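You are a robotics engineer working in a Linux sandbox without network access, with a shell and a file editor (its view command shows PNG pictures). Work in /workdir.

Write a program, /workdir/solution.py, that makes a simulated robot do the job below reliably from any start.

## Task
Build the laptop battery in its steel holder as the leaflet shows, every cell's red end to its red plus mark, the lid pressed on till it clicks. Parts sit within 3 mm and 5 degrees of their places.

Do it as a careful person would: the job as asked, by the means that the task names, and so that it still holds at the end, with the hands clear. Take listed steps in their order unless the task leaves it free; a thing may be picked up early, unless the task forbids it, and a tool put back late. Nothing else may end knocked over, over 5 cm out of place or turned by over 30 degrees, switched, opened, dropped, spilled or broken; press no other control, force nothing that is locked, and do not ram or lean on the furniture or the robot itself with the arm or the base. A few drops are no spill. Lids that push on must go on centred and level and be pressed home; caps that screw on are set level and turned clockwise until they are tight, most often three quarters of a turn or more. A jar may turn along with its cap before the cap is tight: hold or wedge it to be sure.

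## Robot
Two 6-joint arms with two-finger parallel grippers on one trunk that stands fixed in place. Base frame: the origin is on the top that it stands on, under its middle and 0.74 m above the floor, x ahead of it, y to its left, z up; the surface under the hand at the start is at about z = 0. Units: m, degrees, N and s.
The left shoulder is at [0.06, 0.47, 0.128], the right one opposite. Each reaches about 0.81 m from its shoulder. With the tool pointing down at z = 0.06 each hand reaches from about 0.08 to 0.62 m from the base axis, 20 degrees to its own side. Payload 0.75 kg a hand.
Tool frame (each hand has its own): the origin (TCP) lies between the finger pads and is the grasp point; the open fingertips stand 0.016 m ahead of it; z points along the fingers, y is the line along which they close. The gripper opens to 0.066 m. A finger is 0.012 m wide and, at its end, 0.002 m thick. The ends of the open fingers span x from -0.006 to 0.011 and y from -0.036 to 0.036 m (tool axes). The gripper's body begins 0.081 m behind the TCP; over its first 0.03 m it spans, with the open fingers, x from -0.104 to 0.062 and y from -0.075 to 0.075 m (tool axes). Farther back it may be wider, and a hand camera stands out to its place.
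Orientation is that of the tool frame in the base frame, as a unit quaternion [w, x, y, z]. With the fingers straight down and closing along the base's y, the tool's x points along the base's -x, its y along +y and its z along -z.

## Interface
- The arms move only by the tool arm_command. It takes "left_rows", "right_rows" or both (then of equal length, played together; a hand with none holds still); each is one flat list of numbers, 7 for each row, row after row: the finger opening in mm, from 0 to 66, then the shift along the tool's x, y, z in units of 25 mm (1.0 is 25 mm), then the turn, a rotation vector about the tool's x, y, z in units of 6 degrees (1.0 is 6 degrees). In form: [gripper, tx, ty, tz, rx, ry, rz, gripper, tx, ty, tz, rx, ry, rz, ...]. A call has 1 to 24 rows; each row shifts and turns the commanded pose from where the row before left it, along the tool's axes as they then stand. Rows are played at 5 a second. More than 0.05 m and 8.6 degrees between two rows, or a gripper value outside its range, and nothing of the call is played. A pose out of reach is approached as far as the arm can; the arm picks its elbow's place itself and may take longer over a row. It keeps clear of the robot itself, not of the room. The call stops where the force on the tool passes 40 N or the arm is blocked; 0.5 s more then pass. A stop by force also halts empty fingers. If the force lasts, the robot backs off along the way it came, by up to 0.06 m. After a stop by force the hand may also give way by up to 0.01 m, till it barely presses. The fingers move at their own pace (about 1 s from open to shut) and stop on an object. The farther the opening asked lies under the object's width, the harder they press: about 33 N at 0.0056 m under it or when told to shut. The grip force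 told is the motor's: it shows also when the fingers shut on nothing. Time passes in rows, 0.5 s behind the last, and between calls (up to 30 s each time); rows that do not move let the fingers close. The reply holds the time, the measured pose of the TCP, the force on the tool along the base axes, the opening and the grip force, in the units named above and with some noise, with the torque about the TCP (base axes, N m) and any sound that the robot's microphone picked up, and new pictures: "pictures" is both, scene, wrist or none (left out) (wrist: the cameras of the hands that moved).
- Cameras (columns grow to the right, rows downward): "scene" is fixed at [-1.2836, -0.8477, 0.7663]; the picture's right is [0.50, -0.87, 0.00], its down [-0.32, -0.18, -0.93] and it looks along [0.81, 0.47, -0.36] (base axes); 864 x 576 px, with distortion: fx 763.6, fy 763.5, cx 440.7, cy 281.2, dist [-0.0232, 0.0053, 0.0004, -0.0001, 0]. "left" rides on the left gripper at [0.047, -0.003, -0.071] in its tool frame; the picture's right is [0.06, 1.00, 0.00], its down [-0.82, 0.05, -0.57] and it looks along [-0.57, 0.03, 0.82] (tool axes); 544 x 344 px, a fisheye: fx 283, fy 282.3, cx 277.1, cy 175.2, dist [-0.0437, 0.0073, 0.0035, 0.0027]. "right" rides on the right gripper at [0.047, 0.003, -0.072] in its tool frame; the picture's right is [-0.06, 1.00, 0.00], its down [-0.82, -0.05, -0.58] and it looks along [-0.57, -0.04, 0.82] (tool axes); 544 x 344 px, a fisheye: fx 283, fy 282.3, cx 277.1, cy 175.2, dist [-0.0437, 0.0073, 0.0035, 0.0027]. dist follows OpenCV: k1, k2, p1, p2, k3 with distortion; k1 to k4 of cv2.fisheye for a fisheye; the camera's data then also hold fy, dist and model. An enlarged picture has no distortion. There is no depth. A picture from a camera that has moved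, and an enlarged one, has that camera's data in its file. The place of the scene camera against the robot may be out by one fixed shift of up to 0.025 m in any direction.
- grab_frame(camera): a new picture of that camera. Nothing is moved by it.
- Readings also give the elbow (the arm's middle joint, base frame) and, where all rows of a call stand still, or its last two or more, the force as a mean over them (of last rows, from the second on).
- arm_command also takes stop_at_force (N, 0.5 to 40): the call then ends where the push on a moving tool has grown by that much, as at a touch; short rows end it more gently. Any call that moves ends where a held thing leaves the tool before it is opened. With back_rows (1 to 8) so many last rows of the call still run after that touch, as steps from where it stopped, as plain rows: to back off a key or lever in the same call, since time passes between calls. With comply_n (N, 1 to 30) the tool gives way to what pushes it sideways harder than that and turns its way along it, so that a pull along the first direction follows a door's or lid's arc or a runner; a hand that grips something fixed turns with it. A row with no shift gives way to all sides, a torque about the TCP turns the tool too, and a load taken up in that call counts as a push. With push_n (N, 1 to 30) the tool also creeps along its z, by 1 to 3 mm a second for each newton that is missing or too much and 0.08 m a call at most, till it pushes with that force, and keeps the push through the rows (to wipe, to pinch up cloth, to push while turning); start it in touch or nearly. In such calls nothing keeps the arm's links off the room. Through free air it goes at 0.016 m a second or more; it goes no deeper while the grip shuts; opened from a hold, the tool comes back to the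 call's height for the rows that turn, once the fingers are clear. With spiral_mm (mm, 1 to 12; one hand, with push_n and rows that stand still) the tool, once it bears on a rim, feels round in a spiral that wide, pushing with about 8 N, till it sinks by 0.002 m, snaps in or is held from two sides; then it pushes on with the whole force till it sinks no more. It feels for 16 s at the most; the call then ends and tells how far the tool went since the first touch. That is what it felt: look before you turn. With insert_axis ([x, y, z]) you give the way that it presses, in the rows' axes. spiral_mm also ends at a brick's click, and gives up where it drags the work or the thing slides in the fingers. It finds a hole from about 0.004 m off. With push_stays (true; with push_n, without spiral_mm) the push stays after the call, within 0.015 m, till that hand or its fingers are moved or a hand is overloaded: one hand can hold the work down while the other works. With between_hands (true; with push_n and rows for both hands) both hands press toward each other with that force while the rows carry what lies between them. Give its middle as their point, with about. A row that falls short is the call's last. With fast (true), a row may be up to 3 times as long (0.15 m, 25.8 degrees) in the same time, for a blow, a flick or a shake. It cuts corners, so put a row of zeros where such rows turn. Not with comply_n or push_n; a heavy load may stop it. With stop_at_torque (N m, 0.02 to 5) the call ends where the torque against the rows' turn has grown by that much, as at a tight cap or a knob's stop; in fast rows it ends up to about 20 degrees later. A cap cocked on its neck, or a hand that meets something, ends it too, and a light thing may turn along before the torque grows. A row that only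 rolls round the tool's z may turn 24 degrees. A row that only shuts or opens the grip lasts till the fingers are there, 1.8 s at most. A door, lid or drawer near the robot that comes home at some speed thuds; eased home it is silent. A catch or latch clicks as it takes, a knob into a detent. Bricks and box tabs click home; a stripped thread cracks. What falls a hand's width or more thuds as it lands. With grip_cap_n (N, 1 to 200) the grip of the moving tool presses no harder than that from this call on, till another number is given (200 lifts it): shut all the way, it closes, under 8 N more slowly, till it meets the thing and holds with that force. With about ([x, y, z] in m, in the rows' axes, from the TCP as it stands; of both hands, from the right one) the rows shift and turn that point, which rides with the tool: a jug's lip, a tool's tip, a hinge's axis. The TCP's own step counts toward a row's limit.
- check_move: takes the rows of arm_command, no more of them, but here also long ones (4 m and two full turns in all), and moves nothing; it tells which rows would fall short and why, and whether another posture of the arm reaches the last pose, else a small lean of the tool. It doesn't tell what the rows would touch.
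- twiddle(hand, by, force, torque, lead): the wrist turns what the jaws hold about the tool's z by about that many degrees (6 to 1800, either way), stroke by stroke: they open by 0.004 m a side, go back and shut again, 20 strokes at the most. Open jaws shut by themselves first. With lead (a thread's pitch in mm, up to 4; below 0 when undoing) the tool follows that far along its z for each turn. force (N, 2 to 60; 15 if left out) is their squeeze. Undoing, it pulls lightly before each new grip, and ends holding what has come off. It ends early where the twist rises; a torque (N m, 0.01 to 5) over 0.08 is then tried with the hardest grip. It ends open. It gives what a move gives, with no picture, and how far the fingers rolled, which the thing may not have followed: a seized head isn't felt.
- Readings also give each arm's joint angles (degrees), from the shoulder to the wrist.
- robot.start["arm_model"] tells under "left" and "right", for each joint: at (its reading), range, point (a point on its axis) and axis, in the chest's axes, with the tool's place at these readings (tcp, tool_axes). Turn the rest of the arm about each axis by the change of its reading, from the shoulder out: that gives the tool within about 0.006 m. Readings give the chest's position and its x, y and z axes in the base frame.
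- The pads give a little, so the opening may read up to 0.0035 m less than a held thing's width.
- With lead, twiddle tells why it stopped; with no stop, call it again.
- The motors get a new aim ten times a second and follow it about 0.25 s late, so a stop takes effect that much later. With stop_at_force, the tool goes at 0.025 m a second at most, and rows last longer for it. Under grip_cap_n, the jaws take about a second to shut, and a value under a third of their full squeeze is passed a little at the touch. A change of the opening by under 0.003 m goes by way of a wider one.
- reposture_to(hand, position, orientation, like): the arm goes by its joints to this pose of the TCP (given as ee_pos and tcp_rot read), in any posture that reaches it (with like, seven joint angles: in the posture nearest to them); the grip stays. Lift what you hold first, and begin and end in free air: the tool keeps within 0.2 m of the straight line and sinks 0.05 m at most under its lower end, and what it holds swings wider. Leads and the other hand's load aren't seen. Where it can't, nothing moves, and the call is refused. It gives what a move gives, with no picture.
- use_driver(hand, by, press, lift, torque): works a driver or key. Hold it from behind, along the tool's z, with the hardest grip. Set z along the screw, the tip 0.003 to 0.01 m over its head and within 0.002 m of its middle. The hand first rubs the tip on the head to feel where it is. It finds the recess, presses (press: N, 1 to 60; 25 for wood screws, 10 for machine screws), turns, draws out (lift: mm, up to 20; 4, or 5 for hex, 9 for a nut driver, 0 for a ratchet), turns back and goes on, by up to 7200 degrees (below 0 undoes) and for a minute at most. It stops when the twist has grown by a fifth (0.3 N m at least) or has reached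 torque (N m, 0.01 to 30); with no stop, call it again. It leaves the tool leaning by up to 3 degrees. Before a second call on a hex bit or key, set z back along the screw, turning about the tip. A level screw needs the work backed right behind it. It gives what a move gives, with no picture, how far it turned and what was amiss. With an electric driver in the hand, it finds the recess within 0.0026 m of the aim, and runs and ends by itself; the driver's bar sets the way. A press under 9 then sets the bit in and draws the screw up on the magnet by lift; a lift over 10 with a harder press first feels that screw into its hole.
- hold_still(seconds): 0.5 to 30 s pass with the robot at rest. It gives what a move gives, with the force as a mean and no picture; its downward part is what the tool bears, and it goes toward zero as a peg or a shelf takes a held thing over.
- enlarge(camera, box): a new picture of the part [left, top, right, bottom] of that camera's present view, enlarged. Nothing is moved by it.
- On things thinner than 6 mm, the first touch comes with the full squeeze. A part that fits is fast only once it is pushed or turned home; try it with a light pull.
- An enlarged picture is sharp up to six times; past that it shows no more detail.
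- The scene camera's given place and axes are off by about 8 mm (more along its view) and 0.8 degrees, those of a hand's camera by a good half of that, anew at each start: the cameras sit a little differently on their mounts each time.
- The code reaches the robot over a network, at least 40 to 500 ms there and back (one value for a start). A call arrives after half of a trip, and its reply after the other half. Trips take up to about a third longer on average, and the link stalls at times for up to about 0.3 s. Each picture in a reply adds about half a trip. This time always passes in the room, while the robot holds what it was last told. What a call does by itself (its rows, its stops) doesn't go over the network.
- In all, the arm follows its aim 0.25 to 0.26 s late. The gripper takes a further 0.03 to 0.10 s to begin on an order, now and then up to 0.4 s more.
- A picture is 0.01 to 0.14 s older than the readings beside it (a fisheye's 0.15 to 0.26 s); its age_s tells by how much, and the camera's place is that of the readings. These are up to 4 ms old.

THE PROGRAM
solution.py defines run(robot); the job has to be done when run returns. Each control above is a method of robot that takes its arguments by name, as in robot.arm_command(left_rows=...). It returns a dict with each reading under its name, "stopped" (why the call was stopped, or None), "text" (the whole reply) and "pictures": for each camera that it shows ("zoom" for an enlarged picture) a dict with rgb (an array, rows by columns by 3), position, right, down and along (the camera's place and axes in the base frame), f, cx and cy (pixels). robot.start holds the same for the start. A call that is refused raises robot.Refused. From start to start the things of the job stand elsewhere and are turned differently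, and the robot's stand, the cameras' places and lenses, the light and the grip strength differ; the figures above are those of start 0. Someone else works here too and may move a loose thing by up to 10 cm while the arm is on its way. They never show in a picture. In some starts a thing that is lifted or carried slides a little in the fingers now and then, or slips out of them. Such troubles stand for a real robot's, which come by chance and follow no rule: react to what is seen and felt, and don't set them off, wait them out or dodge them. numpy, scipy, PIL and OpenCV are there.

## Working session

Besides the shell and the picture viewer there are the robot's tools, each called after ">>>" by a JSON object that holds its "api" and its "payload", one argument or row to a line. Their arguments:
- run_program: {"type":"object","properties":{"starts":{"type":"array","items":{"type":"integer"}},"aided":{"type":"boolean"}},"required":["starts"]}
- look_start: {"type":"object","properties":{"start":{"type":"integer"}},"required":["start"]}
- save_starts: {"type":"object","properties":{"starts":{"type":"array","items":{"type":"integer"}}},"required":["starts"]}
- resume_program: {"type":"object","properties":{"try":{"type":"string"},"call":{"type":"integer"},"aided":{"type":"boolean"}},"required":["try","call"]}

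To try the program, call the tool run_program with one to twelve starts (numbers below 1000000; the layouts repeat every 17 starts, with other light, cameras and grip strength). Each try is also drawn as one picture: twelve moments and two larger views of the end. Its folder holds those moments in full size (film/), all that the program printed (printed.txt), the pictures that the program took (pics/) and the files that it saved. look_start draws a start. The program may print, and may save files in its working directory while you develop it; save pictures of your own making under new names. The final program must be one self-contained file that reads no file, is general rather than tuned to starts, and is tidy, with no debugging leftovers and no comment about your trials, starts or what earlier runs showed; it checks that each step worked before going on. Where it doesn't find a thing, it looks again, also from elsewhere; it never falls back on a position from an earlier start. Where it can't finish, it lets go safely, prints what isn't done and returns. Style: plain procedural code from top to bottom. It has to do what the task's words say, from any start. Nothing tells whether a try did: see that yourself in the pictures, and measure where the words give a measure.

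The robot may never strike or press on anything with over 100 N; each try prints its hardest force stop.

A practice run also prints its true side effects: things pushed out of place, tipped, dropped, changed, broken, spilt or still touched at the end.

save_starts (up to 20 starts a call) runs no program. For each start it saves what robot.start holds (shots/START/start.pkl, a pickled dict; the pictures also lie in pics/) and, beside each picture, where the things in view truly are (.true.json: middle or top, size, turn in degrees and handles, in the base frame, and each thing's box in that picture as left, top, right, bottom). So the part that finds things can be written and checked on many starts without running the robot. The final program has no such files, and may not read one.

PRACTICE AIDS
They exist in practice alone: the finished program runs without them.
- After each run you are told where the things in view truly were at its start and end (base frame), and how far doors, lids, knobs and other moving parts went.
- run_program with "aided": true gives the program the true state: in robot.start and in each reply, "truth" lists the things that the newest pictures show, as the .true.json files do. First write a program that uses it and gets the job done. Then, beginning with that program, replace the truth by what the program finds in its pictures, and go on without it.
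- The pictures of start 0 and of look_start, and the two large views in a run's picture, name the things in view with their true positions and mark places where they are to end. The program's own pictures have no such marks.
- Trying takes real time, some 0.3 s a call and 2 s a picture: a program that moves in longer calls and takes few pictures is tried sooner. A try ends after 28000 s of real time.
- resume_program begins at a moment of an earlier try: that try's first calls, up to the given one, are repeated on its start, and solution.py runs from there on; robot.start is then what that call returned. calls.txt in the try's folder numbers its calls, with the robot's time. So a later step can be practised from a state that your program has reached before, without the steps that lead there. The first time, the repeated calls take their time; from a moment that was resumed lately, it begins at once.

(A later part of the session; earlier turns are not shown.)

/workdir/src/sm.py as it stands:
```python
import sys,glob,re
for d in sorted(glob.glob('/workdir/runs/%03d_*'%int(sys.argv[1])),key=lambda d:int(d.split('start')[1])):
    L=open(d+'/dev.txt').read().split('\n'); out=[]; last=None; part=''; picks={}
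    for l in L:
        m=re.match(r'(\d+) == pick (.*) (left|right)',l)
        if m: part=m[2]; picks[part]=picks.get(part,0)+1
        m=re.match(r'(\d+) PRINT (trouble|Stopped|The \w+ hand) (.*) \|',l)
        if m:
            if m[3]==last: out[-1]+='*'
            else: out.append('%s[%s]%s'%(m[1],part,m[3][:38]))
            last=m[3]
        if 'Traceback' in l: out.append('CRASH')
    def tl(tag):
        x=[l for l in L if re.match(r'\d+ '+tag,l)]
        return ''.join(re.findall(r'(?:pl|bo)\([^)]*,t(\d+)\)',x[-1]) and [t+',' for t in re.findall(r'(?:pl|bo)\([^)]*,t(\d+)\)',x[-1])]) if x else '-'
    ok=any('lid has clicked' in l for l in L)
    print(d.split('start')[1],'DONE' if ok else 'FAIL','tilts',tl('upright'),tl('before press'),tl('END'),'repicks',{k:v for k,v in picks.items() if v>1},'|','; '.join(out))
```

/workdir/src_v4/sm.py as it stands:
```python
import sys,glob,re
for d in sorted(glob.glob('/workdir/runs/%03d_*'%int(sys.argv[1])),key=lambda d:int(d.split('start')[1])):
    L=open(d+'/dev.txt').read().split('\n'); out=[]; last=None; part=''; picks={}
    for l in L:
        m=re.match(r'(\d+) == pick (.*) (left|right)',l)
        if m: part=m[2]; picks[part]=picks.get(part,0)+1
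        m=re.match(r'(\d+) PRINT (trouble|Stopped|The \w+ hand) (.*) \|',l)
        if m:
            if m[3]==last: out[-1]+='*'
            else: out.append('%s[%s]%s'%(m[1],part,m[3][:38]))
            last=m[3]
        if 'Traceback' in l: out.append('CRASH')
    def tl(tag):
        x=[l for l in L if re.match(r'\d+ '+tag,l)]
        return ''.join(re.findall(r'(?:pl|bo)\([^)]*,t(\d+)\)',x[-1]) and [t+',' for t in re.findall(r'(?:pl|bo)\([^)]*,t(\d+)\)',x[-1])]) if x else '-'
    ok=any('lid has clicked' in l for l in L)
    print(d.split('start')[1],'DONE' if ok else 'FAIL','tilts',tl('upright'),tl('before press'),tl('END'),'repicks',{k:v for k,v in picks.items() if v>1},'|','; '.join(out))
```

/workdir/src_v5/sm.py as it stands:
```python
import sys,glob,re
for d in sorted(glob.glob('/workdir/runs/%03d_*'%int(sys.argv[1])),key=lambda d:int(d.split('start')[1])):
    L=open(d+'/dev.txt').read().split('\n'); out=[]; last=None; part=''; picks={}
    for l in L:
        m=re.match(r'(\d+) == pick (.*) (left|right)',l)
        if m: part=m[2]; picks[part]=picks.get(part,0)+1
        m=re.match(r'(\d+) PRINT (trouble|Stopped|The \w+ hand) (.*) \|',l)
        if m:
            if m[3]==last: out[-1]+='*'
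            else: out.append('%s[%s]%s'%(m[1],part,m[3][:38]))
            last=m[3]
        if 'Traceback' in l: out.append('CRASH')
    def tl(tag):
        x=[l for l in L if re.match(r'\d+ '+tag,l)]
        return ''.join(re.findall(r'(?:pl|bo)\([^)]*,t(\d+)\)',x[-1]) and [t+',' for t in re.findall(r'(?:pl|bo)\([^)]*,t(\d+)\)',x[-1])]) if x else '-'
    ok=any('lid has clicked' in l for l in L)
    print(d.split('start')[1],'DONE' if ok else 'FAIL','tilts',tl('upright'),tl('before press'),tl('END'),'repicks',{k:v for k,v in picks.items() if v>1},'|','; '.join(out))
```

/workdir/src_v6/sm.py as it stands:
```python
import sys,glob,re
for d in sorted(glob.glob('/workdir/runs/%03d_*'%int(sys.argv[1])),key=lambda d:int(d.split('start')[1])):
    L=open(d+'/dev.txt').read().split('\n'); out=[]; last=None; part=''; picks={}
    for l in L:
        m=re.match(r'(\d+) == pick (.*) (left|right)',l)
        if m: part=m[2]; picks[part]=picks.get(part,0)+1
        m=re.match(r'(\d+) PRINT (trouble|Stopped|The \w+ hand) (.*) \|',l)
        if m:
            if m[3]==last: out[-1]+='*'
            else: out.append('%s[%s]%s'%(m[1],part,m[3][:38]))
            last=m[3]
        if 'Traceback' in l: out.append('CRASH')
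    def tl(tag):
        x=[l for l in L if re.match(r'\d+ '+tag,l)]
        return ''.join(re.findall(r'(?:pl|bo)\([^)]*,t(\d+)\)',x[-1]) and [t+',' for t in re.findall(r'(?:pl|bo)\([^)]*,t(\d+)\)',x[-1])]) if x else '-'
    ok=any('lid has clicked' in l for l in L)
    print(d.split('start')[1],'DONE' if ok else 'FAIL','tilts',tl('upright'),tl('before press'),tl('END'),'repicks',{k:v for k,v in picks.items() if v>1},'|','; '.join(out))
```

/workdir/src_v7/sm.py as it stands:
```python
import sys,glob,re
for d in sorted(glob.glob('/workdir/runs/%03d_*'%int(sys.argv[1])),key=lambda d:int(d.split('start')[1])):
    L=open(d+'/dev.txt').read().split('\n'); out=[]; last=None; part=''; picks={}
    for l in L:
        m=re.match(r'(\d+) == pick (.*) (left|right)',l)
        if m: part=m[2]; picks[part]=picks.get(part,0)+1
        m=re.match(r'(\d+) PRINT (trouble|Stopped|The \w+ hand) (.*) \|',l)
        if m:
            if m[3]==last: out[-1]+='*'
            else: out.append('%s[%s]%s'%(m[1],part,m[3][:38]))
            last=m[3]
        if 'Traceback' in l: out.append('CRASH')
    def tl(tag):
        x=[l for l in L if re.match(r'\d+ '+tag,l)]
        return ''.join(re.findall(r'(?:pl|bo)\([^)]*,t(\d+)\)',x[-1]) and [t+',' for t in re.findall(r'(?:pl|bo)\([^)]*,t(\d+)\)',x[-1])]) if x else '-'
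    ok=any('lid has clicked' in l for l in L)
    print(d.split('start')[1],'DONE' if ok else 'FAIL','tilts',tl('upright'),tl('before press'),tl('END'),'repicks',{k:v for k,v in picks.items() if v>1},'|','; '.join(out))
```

>>> {"api": "run_program", "payload": {
  "starts": [60,61,62,63,64,65,66,67,68,69,70,74],
  "aided": true
}}

```text
start 60: the program ran to its end; ended at 1006 s after 655 calls; force stops 0; side effects: none; picture: runs/043_start60/film.png
truly, at the start (base frame, m): steel battery holder middle [0.165, -0.052, 0.009], turned 113.0 degrees; lower battery shell middle [0.25, 0.254, 0.006], turned 90.0 degrees; contact plate middle [0.004, 0.128, 0.014], turned 98.0 degrees; contact plate middle [-0.001, 0.168, 0.014], turned 98.0 degrees; protection board middle [-0.015, 0.255, 0.013], turned 98.0 degrees; lithium cell middle [0.179, -0.374, 0.014], turned 166.0 degrees; lithium cell middle [0.191, -0.325, 0.014], turned -14.0 degrees; lithium cell middle [0.203, -0.277, 0.014], turned 166.0 degrees; lithium cell middle [0.082, -0.35, 0.014], turned 166.0 degrees; lithium cell middle [0.094, -0.301, 0.014], turned 166.0 degrees; lithium cell middle [0.106, -0.253, 0.014], turned -14.0 degrees; battery lid middle [0.1, 0.246, 0.007], turned 83.0 degrees; cell rack middle [0.143, -0.313, 0.004], turned 76.0 degrees
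truly, at the end (base frame, m): steel battery holder middle [0.165, -0.052, 0.009], turned 113.0 degrees; lower battery shell middle [0.164, -0.052, 0.018], turned 113.0 degrees; contact plate middle [0.184, -0.084, 0.022], turned -67.0 degrees; contact plate middle [0.155, -0.017, 0.023], turned 113.0 degrees; protection board middle [-0.015, 0.259, 0.013], turned 98.0 degrees; lithium cell middle [0.179, -0.374, 0.014], turned 166.0 degrees; lithium cell middle [0.191, -0.325, 0.014], turned -14.0 degrees; lithium cell middle [0.203, -0.277, 0.014], turned 166.0 degrees; lithium cell middle [0.082, -0.35, 0.014], turned 166.0 degrees; lithium cell middle [0.094, -0.301, 0.014], turned 166.0 degrees; lithium cell middle [0.106, -0.253, 0.014], turned -14.0 degrees; battery lid middle [0.1, 0.246, 0.007], turned 83.0 degrees; cell rack middle [0.143, -0.313, 0.004], turned 76.0 degrees; slotted parts rack middle [-0.008, 0.22, 0.007], turned 98.0 degrees

start 61: the program ran to its end; ended at 2488 s after 1835 calls; force stops 0; side effects: none; picture: runs/043_start61/film.png
truly, at the start (base frame, m): steel battery holder middle [0.157, 0.023, 0.009], turned -81.0 degrees; lower battery shell middle [-0.008, -0.247, 0.006], turned -101.0 degrees; contact plate middle [0.296, -0.18, 0.014], turned -89.0 degrees; contact plate middle [0.296, -0.22, 0.014], turned -89.0 degrees; protection board middle [0.3, -0.308, 0.013], turned -89.0 degrees; lithium cell middle [0.056, 0.313, 0.014], turned -2.0 degrees; lithium cell middle [0.054, 0.263, 0.014], turned 178.0 degrees; lithium cell middle [0.052, 0.213, 0.014], turned -2.0 degrees; lithium cell middle [0.156, 0.31, 0.014], turned -2.0 degrees; lithium cell middle [0.154, 0.26, 0.014], turned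 -2.0 degrees; lithium cell middle [0.152, 0.21, 0.014], turned 178.0 degrees; battery lid middle [0.162, -0.28, 0.007], turned -108.0 degrees; slotted parts rack middle [0.297, -0.268, 0.007], turned -89.0 degrees; leaflet middle [0.398, 0.121, 0.133], turned -100.0 degrees
truly, at the end (base frame, m): steel battery holder middle [0.157, 0.023, 0.009], turned -81.0 degrees; lower battery shell middle [0.157, 0.023, 0.018], turned -81.0 degrees; contact plate middle [0.146, 0.058, 0.022], turned -81.0 degrees; contact plate middle [0.157, -0.013, 0.022], turned -81.0 degrees; protection board middle [0.178, 0.026, 0.022], turned -81.0 degrees; lithium cell middle [0.13, 0.091, 0.023], turned -81.0 degrees; lithium cell middle [0.152, -0.05, 0.023], turned -81.0 degrees; lithium cell middle [0.163, 0.024, 0.023], turned -81.0 degrees; lithium cell middle [0.141, 0.02, 0.023], turned -81.0 degrees; lithium cell middle [0.151, 0.095, 0.023], turned -81.0 degrees; lithium cell middle [0.173, -0.047, 0.023], turned -81.0 degrees; battery lid middle [0.157, 0.023, 0.028], turned -81.0 degrees; slotted parts rack middle [0.294, -0.272, 0.007], turned -89.0 degrees; cell rack middle [0.104, 0.262, 0.004], turned -92.0 degrees; leaflet middle [0.398, 0.121, 0.133], turned -100.0 degrees

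start 62: the program ran to its end; ended at 2156 s after 1695 calls; force stops 0; side effects: none; picture: runs/043_start62/film.png
truly, at the start (base frame, m): steel battery holder middle [0.143, 0.021, 0.009], turned -101.0 degrees; lower battery shell middle [-0.023, -0.292, 0.006], turned -93.0 degrees; contact plate middle [0.2, -0.211, 0.014], turned -88.0 degrees; contact plate middle [0.201, -0.251, 0.014], turned -88.0 degrees; protection board middle [0.208, -0.339, 0.013], turned -88.0 degrees; lithium cell middle [0.037, 0.333, 0.014], turned 3.0 degrees; lithium cell middle [0.04, 0.283, 0.014], turned -177.0 degrees; lithium cell middle [0.042, 0.234, 0.014], turned 3.0 degrees; lithium cell middle [0.137, 0.339, 0.014], turned 3.0 degrees; lithium cell middle [0.14, 0.289, 0.014], turned 3.0 degrees; lithium cell middle [0.142, 0.239, 0.014], turned -177.0 degrees; battery lid middle [0.064, -0.242, 0.007], turned -91.0 degrees; leaflet middle [0.42, 0.025, 0.133], turned -69.0 degrees; slotted parts rack middle [0.203, -0.299, 0.007], turned -88.0 degrees; cell rack middle [0.09, 0.286, 0.004], turned -87.0 degrees
truly, at the end (base frame, m): steel battery holder middle [0.144, -0.03, 0.009], turned -111.0 degrees; lower battery shell middle [0.143, -0.03, 0.018], turned -111.0 degrees; contact plate middle [0.151, 0.006, 0.022], turned -111.0 degrees; contact plate middle [0.126, -0.062, 0.022], turned -111.0 degrees; protection board middle [0.164, -0.037, 0.022], turned -111.0 degrees; lithium cell middle [0.154, 0.043, 0.023], turned -111.0 degrees; lithium cell middle [0.103, -0.091, 0.023], turned -111.0 degrees; lithium cell middle [0.149, -0.032, 0.023], turned -111.0 degrees; lithium cell middle [0.129, -0.024, 0.023], turned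 -111.0 degrees; lithium cell middle [0.175, 0.036, 0.023], turned -111.0 degrees; lithium cell middle [0.124, -0.099, 0.023], turned -111.0 degrees; battery lid middle [0.14, -0.039, 0.033], turned -111.0 degrees; slotted parts rack middle [0.199, -0.305, 0.007], turned -88.0 degrees; cell rack middle [0.088, 0.268, 0.004], turned -81.0 degrees; leaflet middle [0.42, 0.025, 0.133], turned -69.0 degrees

start 63: the program ran to its end; ended at 2895 s after 2061 calls; force stops 0; side effects: none; picture: runs/043_start63/film.png
truly, at the start (base frame, m): steel battery holder middle [0.142, 0.012, 0.009], turned -103.0 degrees; lower battery shell middle [0.009, -0.286, 0.006], turned -86.0 degrees; contact plate middle [0.213, -0.211, 0.014], turned -75.0 degrees; contact plate middle [0.223, -0.25, 0.014], turned -75.0 degrees; protection board middle [0.248, -0.334, 0.013], turned -75.0 degrees; lithium cell middle [0.084, 0.298, 0.014], turned 14.0 degrees; lithium cell middle [0.095, 0.249, 0.014], turned -166.0 degrees; lithium cell middle [0.107, 0.201, 0.014], turned 14.0 degrees; lithium cell middle [0.181, 0.321, 0.014], turned 14.0 degrees; lithium cell middle [0.193, 0.273, 0.014], turned 14.0 degrees; lithium cell middle [0.204, 0.224, 0.014], turned -166.0 degrees; battery lid middle [0.09, -0.288, 0.007], turned -91.0 degrees; leaflet middle [0.411, 0.056, 0.133], turned -83.0 degrees; slotted parts rack middle [0.235, -0.296, 0.007], turned -75.0 degrees; cell rack middle [0.144, 0.261, 0.004], turned -76.0 degrees
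truly, at the end (base frame, m): steel battery holder middle [0.141, 0.017, 0.009], turned -96.0 degrees; lower battery shell middle [0.141, 0.017, 0.018], turned -96.0 degrees; contact plate middle [0.141, 0.053, 0.022], turned -96.0 degrees; contact plate middle [0.132, -0.018, 0.022], turned -97.0 degrees; protection board middle [0.163, 0.014, 0.022], turned -96.0 degrees; lithium cell middle [0.134, 0.089, 0.023], turned -96.0 degrees; lithium cell middle [0.118, -0.053, 0.023], turned -96.0 degrees; lithium cell middle [0.147, 0.016, 0.023], turned -96.0 degrees; lithium cell middle [0.125, 0.019, 0.023], turned -96.0 degrees; lithium cell middle [0.156, 0.087, 0.023], turned -96.0 degrees; lithium cell middle [0.139, -0.055, 0.023], turned -96.0 degrees; battery lid middle [0.141, 0.017, 0.028], turned -96.0 degrees; slotted parts rack middle [0.233, -0.301, 0.007], turned -75.0 degrees; cell rack middle [0.144, 0.261, 0.004], turned -76.0 degrees; leaflet middle [0.411, 0.056, 0.133], turned -83.0 degrees

start 64: the program ran to its end; ended at 2330 s after 1821 calls; force stops 0; side effects: none; picture: runs/043_start64/film.png
truly, at the start (base frame, m): steel battery holder middle [0.149, 0.019, 0.009], turned -102.0 degrees; lower battery shell middle [-0.009, -0.232, 0.006], turned -80.0 degrees; contact plate middle [0.192, -0.215, 0.014], turned -86.0 degrees; contact plate middle [0.195, -0.255, 0.014], turned -86.0 degrees; protection board middle [0.204, -0.343, 0.013], turned -86.0 degrees; lithium cell middle [0.063, 0.334, 0.014], turned -6.0 degrees; lithium cell middle [0.058, 0.284, 0.014], turned 174.0 degrees; lithium cell middle [0.053, 0.234, 0.014], turned -6.0 degrees; lithium cell middle [0.163, 0.323, 0.014], turned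 -6.0 degrees; lithium cell middle [0.157, 0.273, 0.014], turned -6.0 degrees; lithium cell middle [0.152, 0.223, 0.014], turned 174.0 degrees; battery lid middle [0.091, -0.295, 0.007], turned -89.0 degrees; leaflet middle [0.415, -0.047, 0.133], turned -72.0 degrees; cell rack middle [0.108, 0.279, 0.004], turned -96.0 degrees; slotted parts rack middle [0.199, -0.303, 0.007], turned -86.0 degrees
truly, at the end (base frame, m): steel battery holder middle [0.133, 0.025, 0.009], turned -98.0 degrees; lower battery shell middle [0.132, 0.024, 0.018], turned -98.0 degrees; contact plate middle [0.132, 0.061, 0.022], turned -98.0 degrees; contact plate middle [0.122, -0.01, 0.022], turned -98.0 degrees; protection board middle [0.154, 0.022, 0.022], turned -98.0 degrees; lithium cell middle [0.126, 0.097, 0.023], turned -98.0 degrees; lithium cell middle [0.107, -0.045, 0.023], turned -98.0 degrees; lithium cell middle [0.138, 0.023, 0.023], turned -98.0 degrees; lithium cell middle [0.117, 0.026, 0.023], turned -98.0 degrees; lithium cell middle [0.148, 0.094, 0.023], turned -98.0 degrees; lithium cell middle [0.129, -0.048, 0.023], turned -98.0 degrees; battery lid middle [0.132, 0.024, 0.028], turned -98.0 degrees; slotted parts rack middle [0.194, -0.311, 0.007], turned -85.0 degrees; cell rack middle [0.105, 0.26, 0.004], turned -91.0 degrees; leaflet middle [0.416, -0.045, 0.133], turned -72.0 degrees

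start 65: the program ran to its end; ended at 3028 s after 2300 calls; force stops 0; side effects: none; picture: runs/043_start65/film.png
truly, at the start (base frame, m): steel battery holder middle [0.15, -0.002, 0.009], turned -70.0 degrees; lower battery shell middle [0.005, -0.265, 0.006], turned -98.0 degrees; contact plate middle [0.187, -0.217, 0.014], turned -77.0 degrees; contact plate middle [0.196, -0.256, 0.014], turned -77.0 degrees; protection board middle [0.217, -0.342, 0.013], turned -77.0 degrees; lithium cell middle [0.012, 0.296, 0.014], turned 6.0 degrees; lithium cell middle [0.018, 0.246, 0.014], turned -174.0 degrees; lithium cell middle [0.023, 0.196, 0.014], turned 6.0 degrees; lithium cell middle [0.112, 0.306, 0.014], turned 6.0 degrees; lithium cell middle [0.117, 0.256, 0.014], turned 6.0 degrees; lithium cell middle [0.122, 0.207, 0.014], turned -174.0 degrees; battery lid middle [0.103, -0.281, 0.007], turned -93.0 degrees; leaflet middle [0.41, 0.028, 0.133], turned -91.0 degrees; slotted parts rack middle [0.206, -0.303, 0.007], turned -77.0 degrees; cell rack middle [0.067, 0.251, 0.004], turned -84.0 degrees
truly, at the end (base frame, m): steel battery holder middle [0.159, -0.022, 0.009], turned -65.0 degrees; lower battery shell middle [0.158, -0.021, 0.018], turned -65.0 degrees; contact plate middle [0.139, 0.01, 0.022], turned -65.0 degrees; contact plate middle [0.168, -0.057, 0.023], turned -65.0 degrees; protection board middle [0.178, -0.012, 0.022], turned -65.0 degrees; lithium cell middle [0.143, -0.028, 0.023], turned -65.0 degrees; lithium cell middle [0.134, 0.047, 0.023], turned -65.0 degrees; lithium cell middle [0.193, -0.084, 0.023], turned -65.0 degrees; lithium cell middle [0.113, 0.037, 0.023], turned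 -65.0 degrees; lithium cell middle [0.174, -0.094, 0.023], turned -65.0 degrees; lithium cell middle [0.164, -0.018, 0.023], turned -65.0 degrees; battery lid middle [0.103, -0.281, 0.007], turned -93.0 degrees; slotted parts rack middle [0.202, -0.309, 0.007], turned -77.0 degrees; leaflet middle [0.41, 0.028, 0.133], turned -91.0 degrees; cell rack middle [0.067, 0.252, 0.004], turned -84.0 degrees
CRASH

start 66: the program ran to its end; ended at 3128 s after 1702 calls; force stops 0; side effects: none; picture: runs/043_start66/film.png
truly, at the start (base frame, m): steel battery holder middle [0.157, 0.024, 0.009], turned -72.0 degrees; lower battery shell middle [-0.018, -0.26, 0.006], turned -87.0 degrees; contact plate middle [0.227, -0.19, 0.014], turned -94.0 degrees; contact plate middle [0.224, -0.23, 0.014], turned -94.0 degrees; protection board middle [0.221, -0.318, 0.013], turned -94.0 degrees; lithium cell middle [-0.011, 0.311, 0.014], turned 6.0 degrees; lithium cell middle [-0.006, 0.261, 0.014], turned -174.0 degrees; lithium cell middle [-0.001, 0.211, 0.014], turned 6.0 degrees; lithium cell middle [0.088, 0.32, 0.014], turned 6.0 degrees; lithium cell middle [0.093, 0.271, 0.014], turned 6.0 degrees; lithium cell middle [0.098, 0.221, 0.014], turned -174.0 degrees; battery lid middle [0.094, -0.241, 0.007], turned -85.0 degrees; slotted parts rack middle [0.221, -0.278, 0.007], turned -94.0 degrees; leaflet middle [0.407, -0.066, 0.133], turned -83.0 degrees
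truly, at the end (base frame, m): steel battery holder middle [0.157, 0.024, 0.009], turned -72.0 degrees; lower battery shell middle [0.156, 0.024, 0.018], turned -72.0 degrees; contact plate middle [0.14, 0.056, 0.023], turned -72.0 degrees; contact plate middle [0.163, -0.011, 0.023], turned -72.0 degrees; protection board middle [0.166, -0.268, 0.003], turned -101.0 degrees; lithium cell middle [-0.011, 0.311, 0.014], turned 6.0 degrees; lithium cell middle [-0.006, 0.261, 0.014], turned -174.0 degrees; lithium cell middle [-0.001, 0.211, 0.014], turned 6.0 degrees; lithium cell middle [0.088, 0.32, 0.014], turned 6.0 degrees; lithium cell middle [0.093, 0.271, 0.014], turned 6.0 degrees; lithium cell middle [0.098, 0.221, 0.014], turned -174.0 degrees; battery lid middle [0.094, -0.241, 0.007], turned -85.0 degrees; slotted parts rack middle [0.204, -0.285, 0.007], turned -106.0 degrees; cell rack middle [0.043, 0.266, 0.004], turned -84.0 degrees; leaflet middle [0.407, -0.066, 0.133], turned -83.0 degrees

start 67: the program ran to its end; ended at 2977 s after 1824 calls; force stops 0; side effects: none; picture: runs/043_start67/film.png
truly, at the start (base frame, m): steel battery holder middle [0.158, 0.019, 0.009], turned -114.0 degrees; lower battery shell middle [-0.019, -0.267, 0.006], turned -84.0 degrees; contact plate middle [0.216, -0.218, 0.014], turned -93.0 degrees; contact plate middle [0.214, -0.258, 0.014], turned -93.0 degrees; protection board middle [0.211, -0.346, 0.013], turned -93.0 degrees; lithium cell middle [0.078, 0.326, 0.014], turned -13.0 degrees; lithium cell middle [0.067, 0.278, 0.014], turned 167.0 degrees; lithium cell middle [0.056, 0.229, 0.014], turned -13.0 degrees; lithium cell middle [0.176, 0.304, 0.014], turned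 -13.0 degrees; lithium cell middle [0.164, 0.255, 0.014], turned -13.0 degrees; lithium cell middle [0.153, 0.206, 0.014], turned 167.0 degrees; battery lid middle [0.101, -0.27, 0.007], turned -106.0 degrees; leaflet middle [0.44, -0.013, 0.133], turned -96.0 degrees; cell rack middle [0.116, 0.266, 0.004], turned -103.0 degrees; slotted parts rack middle [0.211, -0.306, 0.007], turned -93.0 degrees
truly, at the end (base frame, m): steel battery holder middle [0.158, 0.019, 0.009], turned -114.0 degrees; lower battery shell middle [0.158, 0.02, 0.018], turned -114.0 degrees; contact plate middle [0.168, 0.054, 0.022], turned -114.0 degrees; contact plate middle [0.139, -0.012, 0.022], turned -114.0 degrees; protection board middle [0.178, 0.011, 0.022], turned -114.0 degrees; lithium cell middle [0.172, 0.091, 0.023], turned -114.0 degrees; lithium cell middle [0.143, 0.026, 0.023], turned -114.0 degrees; lithium cell middle [0.164, 0.017, 0.023], turned -114.0 degrees; lithium cell middle [0.115, -0.039, 0.023], turned -114.0 degrees; lithium cell middle [0.192, 0.082, 0.023], turned -114.0 degrees; lithium cell middle [0.134, -0.048, 0.023], turned -114.0 degrees; battery lid middle [0.158, 0.02, 0.028], turned -114.0 degrees; slotted parts rack middle [0.214, -0.314, 0.007], turned -96.0 degrees; cell rack middle [0.117, 0.27, 0.004], turned -103.0 degrees; leaflet middle [0.44, -0.013, 0.133], turned -96.0 degrees

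start 68: the program ran to its end; ended at 1551 s after 839 calls; force stops 0; side effects: none; picture: runs/043_start68/film.png
truly, at the start (base frame, m): steel battery holder middle [0.151, 0.02, 0.009], turned -74.0 degrees; lower battery shell middle [-0.009, -0.273, 0.006], turned -90.0 degrees; contact plate middle [0.189, -0.157, 0.014], turned -95.0 degrees; contact plate middle [0.186, -0.197, 0.014], turned -95.0 degrees; protection board middle [0.181, -0.285, 0.013], turned -95.0 degrees; lithium cell middle [0.052, 0.328, 0.014], turned -8.0 degrees; lithium cell middle [0.045, 0.279, 0.014], turned 172.0 degrees; lithium cell middle [0.038, 0.229, 0.014], turned -8.0 degrees; lithium cell middle [0.151, 0.315, 0.014], turned -8.0 degrees; lithium cell middle [0.144, 0.265, 0.014], turned -8.0 degrees; lithium cell middle [0.138, 0.216, 0.014], turned 172.0 degrees; battery lid middle [0.076, -0.241, 0.007], turned -86.0 degrees; leaflet middle [0.415, -0.091, 0.133], turned -102.0 degrees; slotted parts rack middle [0.182, -0.244, 0.007], turned -95.0 degrees; cell rack middle [0.095, 0.272, 0.004], turned -98.0 degrees
truly, at the end (base frame, m): steel battery holder middle [0.151, 0.019, 0.009], turned -74.0 degrees; lower battery shell middle [0.15, 0.018, 0.018], turned -74.0 degrees; contact plate middle [0.127, -0.189, 0.009], turned -42.0 degrees; contact plate middle [0.186, -0.197, 0.014], turned -95.0 degrees; protection board middle [0.181, -0.285, 0.013], turned -95.0 degrees; lithium cell middle [0.052, 0.328, 0.014], turned -8.0 degrees; lithium cell middle [0.045, 0.279, 0.014], turned 172.0 degrees; lithium cell middle [0.038, 0.229, 0.014], turned -8.0 degrees; lithium cell middle [0.151, 0.315, 0.014], turned -8.0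 degrees; lithium cell middle [0.144, 0.265, 0.014], turned -8.0 degrees; lithium cell middle [0.138, 0.216, 0.014], turned 172.0 degrees; battery lid middle [0.076, -0.241, 0.007], turned -86.0 degrees; slotted parts rack middle [0.182, -0.245, 0.007], turned -95.0 degrees; cell rack middle [0.095, 0.272, 0.004], turned -98.0 degrees; leaflet middle [0.415, -0.091, 0.133], turned -102.0 degrees

start 69: the program ran to its end; ended at 2426 s after 1777 calls; force stops 0; side effects: none; picture: runs/043_start69/film.png
truly, at the start (base frame, m): steel battery holder middle [0.178, -0.045, 0.009], turned 78.0 degrees; lower battery shell middle [0.251, 0.23, 0.006], turned 87.0 degrees; contact plate middle [0.004, 0.109, 0.014], turned 98.0 degrees; contact plate middle [-0.002, 0.149, 0.014], turned 98.0 degrees; protection board middle [-0.017, 0.235, 0.013], turned 98.0 degrees; lithium cell middle [0.199, -0.37, 0.014], turned 164.0 degrees; lithium cell middle [0.212, -0.322, 0.014], turned -16.0 degrees; lithium cell middle [0.226, -0.274, 0.014], turned 164.0 degrees; lithium cell middle [0.103, -0.343, 0.014], turned 164.0 degrees; lithium cell middle [0.116, -0.295, 0.014], turned 164.0 degrees; lithium cell middle [0.129, -0.247, 0.014], turned -16.0 degrees; battery lid middle [0.165, 0.234, 0.007], turned 90.0 degrees; cell rack middle [0.164, -0.309, 0.004], turned 74.0 degrees
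truly, at the end (base frame, m): steel battery holder middle [0.178, -0.045, 0.009], turned 78.0 degrees; lower battery shell middle [0.177, -0.045, 0.018], turned 78.0 degrees; protection board middle [0.156, -0.04, 0.022], turned 78.0 degrees; lithium cell middle [0.171, -0.043, 0.023], turned 78.0 degrees; battery lid middle [0.177, -0.045, 0.028], turned 78.0 degrees; cell rack middle [0.169, -0.287, 0.004], turned 68.0 degrees; slotted parts rack middle [-0.009, 0.202, 0.007], turned 98.0 degrees

start 70: the program ran to its end; ended at 140 s after 80 calls; force stops 0; side effects: none; picture: runs/043_start70/film.png
truly, at the start (base frame, m): steel battery holder middle [0.138, 0.007, 0.009], turned -99.0 degrees; lower battery shell middle [-0.004, -0.28, 0.006], turned -93.0 degrees; contact plate middle [0.185, -0.191, 0.014], turned -88.0 degrees; contact plate middle [0.187, -0.231, 0.014], turned -88.0 degrees; protection board middle [0.193, -0.319, 0.013], turned -88.0 degrees; lithium cell middle [0.091, 0.339, 0.014], turned -6.0 degrees; lithium cell middle [0.085, 0.289, 0.014], turned 174.0 degrees; lithium cell middle [0.08, 0.239, 0.014], turned -6.0 degrees; lithium cell middle [0.19, 0.328, 0.014], turned -6.0 degrees; lithium cell middle [0.185, 0.278, 0.014], turned -6.0 degrees; lithium cell middle [0.179, 0.228, 0.014], turned 174.0 degrees; battery lid middle [0.084, -0.275, 0.007], turned -89.0 degrees; leaflet middle [0.355, -0.067, 0.133], turned -87.0 degrees; cell rack middle [0.135, 0.284, 0.004], turned -96.0 degrees; slotted parts rack middle [0.189, -0.279, 0.007], turned -88.0 degrees
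truly, at the end (base frame, m): steel battery holder middle [0.095, 0.053, 0.009], turned -108.0 degrees; lower battery shell middle [-0.004, -0.28, 0.006], turned -93.0 degrees; contact plate middle [0.185, -0.191, 0.014], turned -88.0 degrees; contact plate middle [0.187, -0.231, 0.014], turned -88.0 degrees; protection board middle [0.193, -0.319, 0.013], turned -88.0 degrees; lithium cell middle [0.091, 0.339, 0.014], turned -6.0 degrees; lithium cell middle [0.085, 0.289, 0.014], turned 174.0 degrees; lithium cell middle [0.08, 0.239, 0.014], turned -6.0 degrees; lithium cell middle [0.19, 0.328, 0.014], turned -6.0 degrees; lithium cell middle [0.185, 0.278, 0.014], turned -6.0 degrees; lithium cell middle [0.179, 0.228, 0.014], turned 174.0 degrees; battery lid middle [0.084, -0.275, 0.007], turned -89.0 degrees; cell rack middle [0.135, 0.284, 0.004], turned -96.0 degrees; slotted parts rack middle [0.189, -0.279, 0.007], turned -88.0 degrees; leaflet middle [0.355, -0.067, 0.133], turned -87.0 degrees

start 74: the program ran to its end; ended at 2277 s after 1571 calls; force stops 0; side effects: none; picture: runs/043_start74/film.png
truly, at the start (base frame, m): steel battery holder middle [0.122, 0.022, 0.009], turned -88.0 degrees; lower battery shell middle [-0.007, -0.288, 0.006], turned -77.0 degrees; contact plate middle [0.235, -0.228, 0.014], turned -103.0 degrees; contact plate middle [0.226, -0.266, 0.014], turned -103.0 degrees; protection board middle [0.208, -0.353, 0.013], turned -103.0 degrees; lithium cell middle [0.024, 0.341, 0.014], turned -6.0 degrees; lithium cell middle [0.019, 0.292, 0.014], turned 174.0 degrees; lithium cell middle [0.013, 0.242, 0.014], turned -6.0 degrees; lithium cell middle [0.124, 0.33, 0.014], turned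 -6.0 degrees; lithium cell middle [0.118, 0.281, 0.014], turned -6.0 degrees; lithium cell middle [0.113, 0.231, 0.014], turned 174.0 degrees; battery lid middle [0.11, -0.259, 0.007], turned -91.0 degrees; slotted parts rack middle [0.215, -0.313, 0.007], turned -103.0 degrees; cell rack middle [0.069, 0.286, 0.004], turned -96.0 degrees; leaflet middle [0.368, 0.05, 0.133], turned -79.0 degrees
truly, at the end (base frame, m): steel battery holder middle [0.122, 0.022, 0.009], turned -88.0 degrees; lower battery shell middle [0.121, 0.022, 0.018], turned -88.0 degrees; contact plate middle [0.115, 0.057, 0.022], turned 92.0 degrees; contact plate middle [0.118, -0.015, 0.022], turned -88.0 degrees; protection board middle [0.143, 0.023, 0.022], turned -88.0 degrees; lithium cell middle [0.102, 0.092, 0.023], turned -88.0 degrees; lithium cell middle [0.108, -0.051, 0.023], turned -87.0 degrees; lithium cell middle [0.127, 0.022, 0.023], turned -87.0 degrees; lithium cell middle [0.105, 0.021, 0.023], turned -88.0 degrees; lithium cell middle [0.124, 0.093, 0.023], turned -88.0 degrees; lithium cell middle [0.13, -0.05, 0.023], turned -87.0 degrees; battery lid middle [0.121, 0.022, 0.028], turned -88.0 degrees; slotted parts rack middle [0.212, -0.319, 0.007], turned -103.0 degrees; cell rack middle [0.064, 0.265, 0.004], turned -91.0 degrees; leaflet middle [0.368, 0.05, 0.133], turned -79.0 degrees
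```

```bash
cd /workdir/src; ls; wc -l *.py | tail -40; python3 -W ignore sm.py 43
```

```text
_state.py
a_geometry.py
b_vision.py
ba.py
ba2.py
bp.py
bt.py
bt2.py
build.sh
c_motion.py
cm.py
cs.py
d_find.py
dims.py
dr.py
e1.py
e10.py
e11.py
e12.py
e13.py
e14.py
e15.py
e16.py
e2.py
e3.py
e4.py
e5.py
e6.py
e7.py
e8.py
e9.py
e_task.py
ed.py
ex.py
f_fallen.py
fs.py
g_job.py
gl.py
hl.py
hp.py
hs.py
ht.py
jt.py
lay.py
ld.py
lt.py
lt2.py
lt3.py
lt4.py
main.py
mk.py
nv.py
pl.py
pt.py
q.py
raw.py
rc.py
rp.py
rs.sh
seed.py
sl.py
sm.py
st.py
t1.py
t10.py
t11.py
t12.py
t13.py
t2.py
t3.py
t4.py
t5.py
t6.py
t7.py
t8.py
t9.py
t9b.py
tr.py
v.py
z_dev.py
    19 hs.py
     8 ht.py
    14 jt.py
    15 lay.py
    15 ld.py
    15 lt.py
     8 lt2.py
    15 lt3.py
     9 lt4.py
  1492 main.py
    34 mk.py
     6 nv.py
     8 pl.py
     8 pt.py
    44 q.py
     8 raw.py
     6 rc.py
    10 rp.py
     1 seed.py
    17 sl.py
    17 sm.py
    15 st.py
    24 t1.py
     8 t10.py
    15 t11.py
    18 t12.py
    18 t13.py
    10 t2.py
     9 t3.py
    13 t4.py
    14 t5.py
    17 t6.py
    17 t7.py
    18 t8.py
    33 t9.py
    30 t9b.py
     8 tr.py
    61 v.py
    77 z_dev.py
  4338 total
60 FAIL tilts - - 9,0, repicks {} | 140[plate 1]induced; 454[plate 1]plate 1 does not stay upright; 597[plate 2]the hand cannot get there*****
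61 DONE tilts 0,0,0, 0,0,0, 0,0,1, repicks {'cell 2': 2, 'cell 3': 5, 'cell 5': 3, 'lid': 7} | 244[board]induced; 683[cell 3]stopped in row 7 (left hand): the held
62 FAIL tilts 0,0,0, - 0,0,0, repicks {'cell 1': 2, 'cell 2': 2, 'cell 4': 2} | 1584[lid]the holder was not found*****
63 DONE tilts 0,0,1, 0,0,2, 0,0,3, repicks {'shell': 2, 'cell 5': 3, 'lid': 5} | 528[shell]shell is not where it was seen; 1093[cell 5]stopped in row 9 (left hand): the held
64 DONE tilts 0,0,1, 0,0,1, 0,0,3, repicks {'lid': 7} | 
65 FAIL tilts - - 7,0,1, repicks {'cell 1': 2} | 1577[cell 6]the board does not stay upright; 1680[cell 6]the holder is not where it was seen*; CRASH
66 FAIL tilts - - 0,0, repicks {} | 247[board]induced; 537[board]board has fallen and could not be take****
67 DONE tilts 0,0,1, 0,0,0, 0,0,2, repicks {'cell 1': 2, 'cell 3': 2, 'cell 4': 2, 'cell 5': 2, 'lid': 5} | 137[plate 1]induced; 403[plate 1]plate 1 was not passed on; 914[cell 3]cell 3 was not gripped
68 FAIL tilts - -  repicks {'plate 1': 6} | 137[plate 1]induced; 308[plate 1]plate 1 was not gripped****
69 DONE tilts 0,0,0, 0,0,3, 0,0,4, repicks {'cell 2': 3, 'cell 3': 2, 'cell 5': 2, 'lid': 7} | 217[plate 2]induced; 709[cell 3]stopped in row 1 (right hand): the hel
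70 FAIL tilts - -  repicks {} | 14[]the holder is not where it was seen*****
74 DONE tilts 0,0,0, 0,0,2, 0,0,4, repicks {'lid': 7} | 145[plate 1]induced
```

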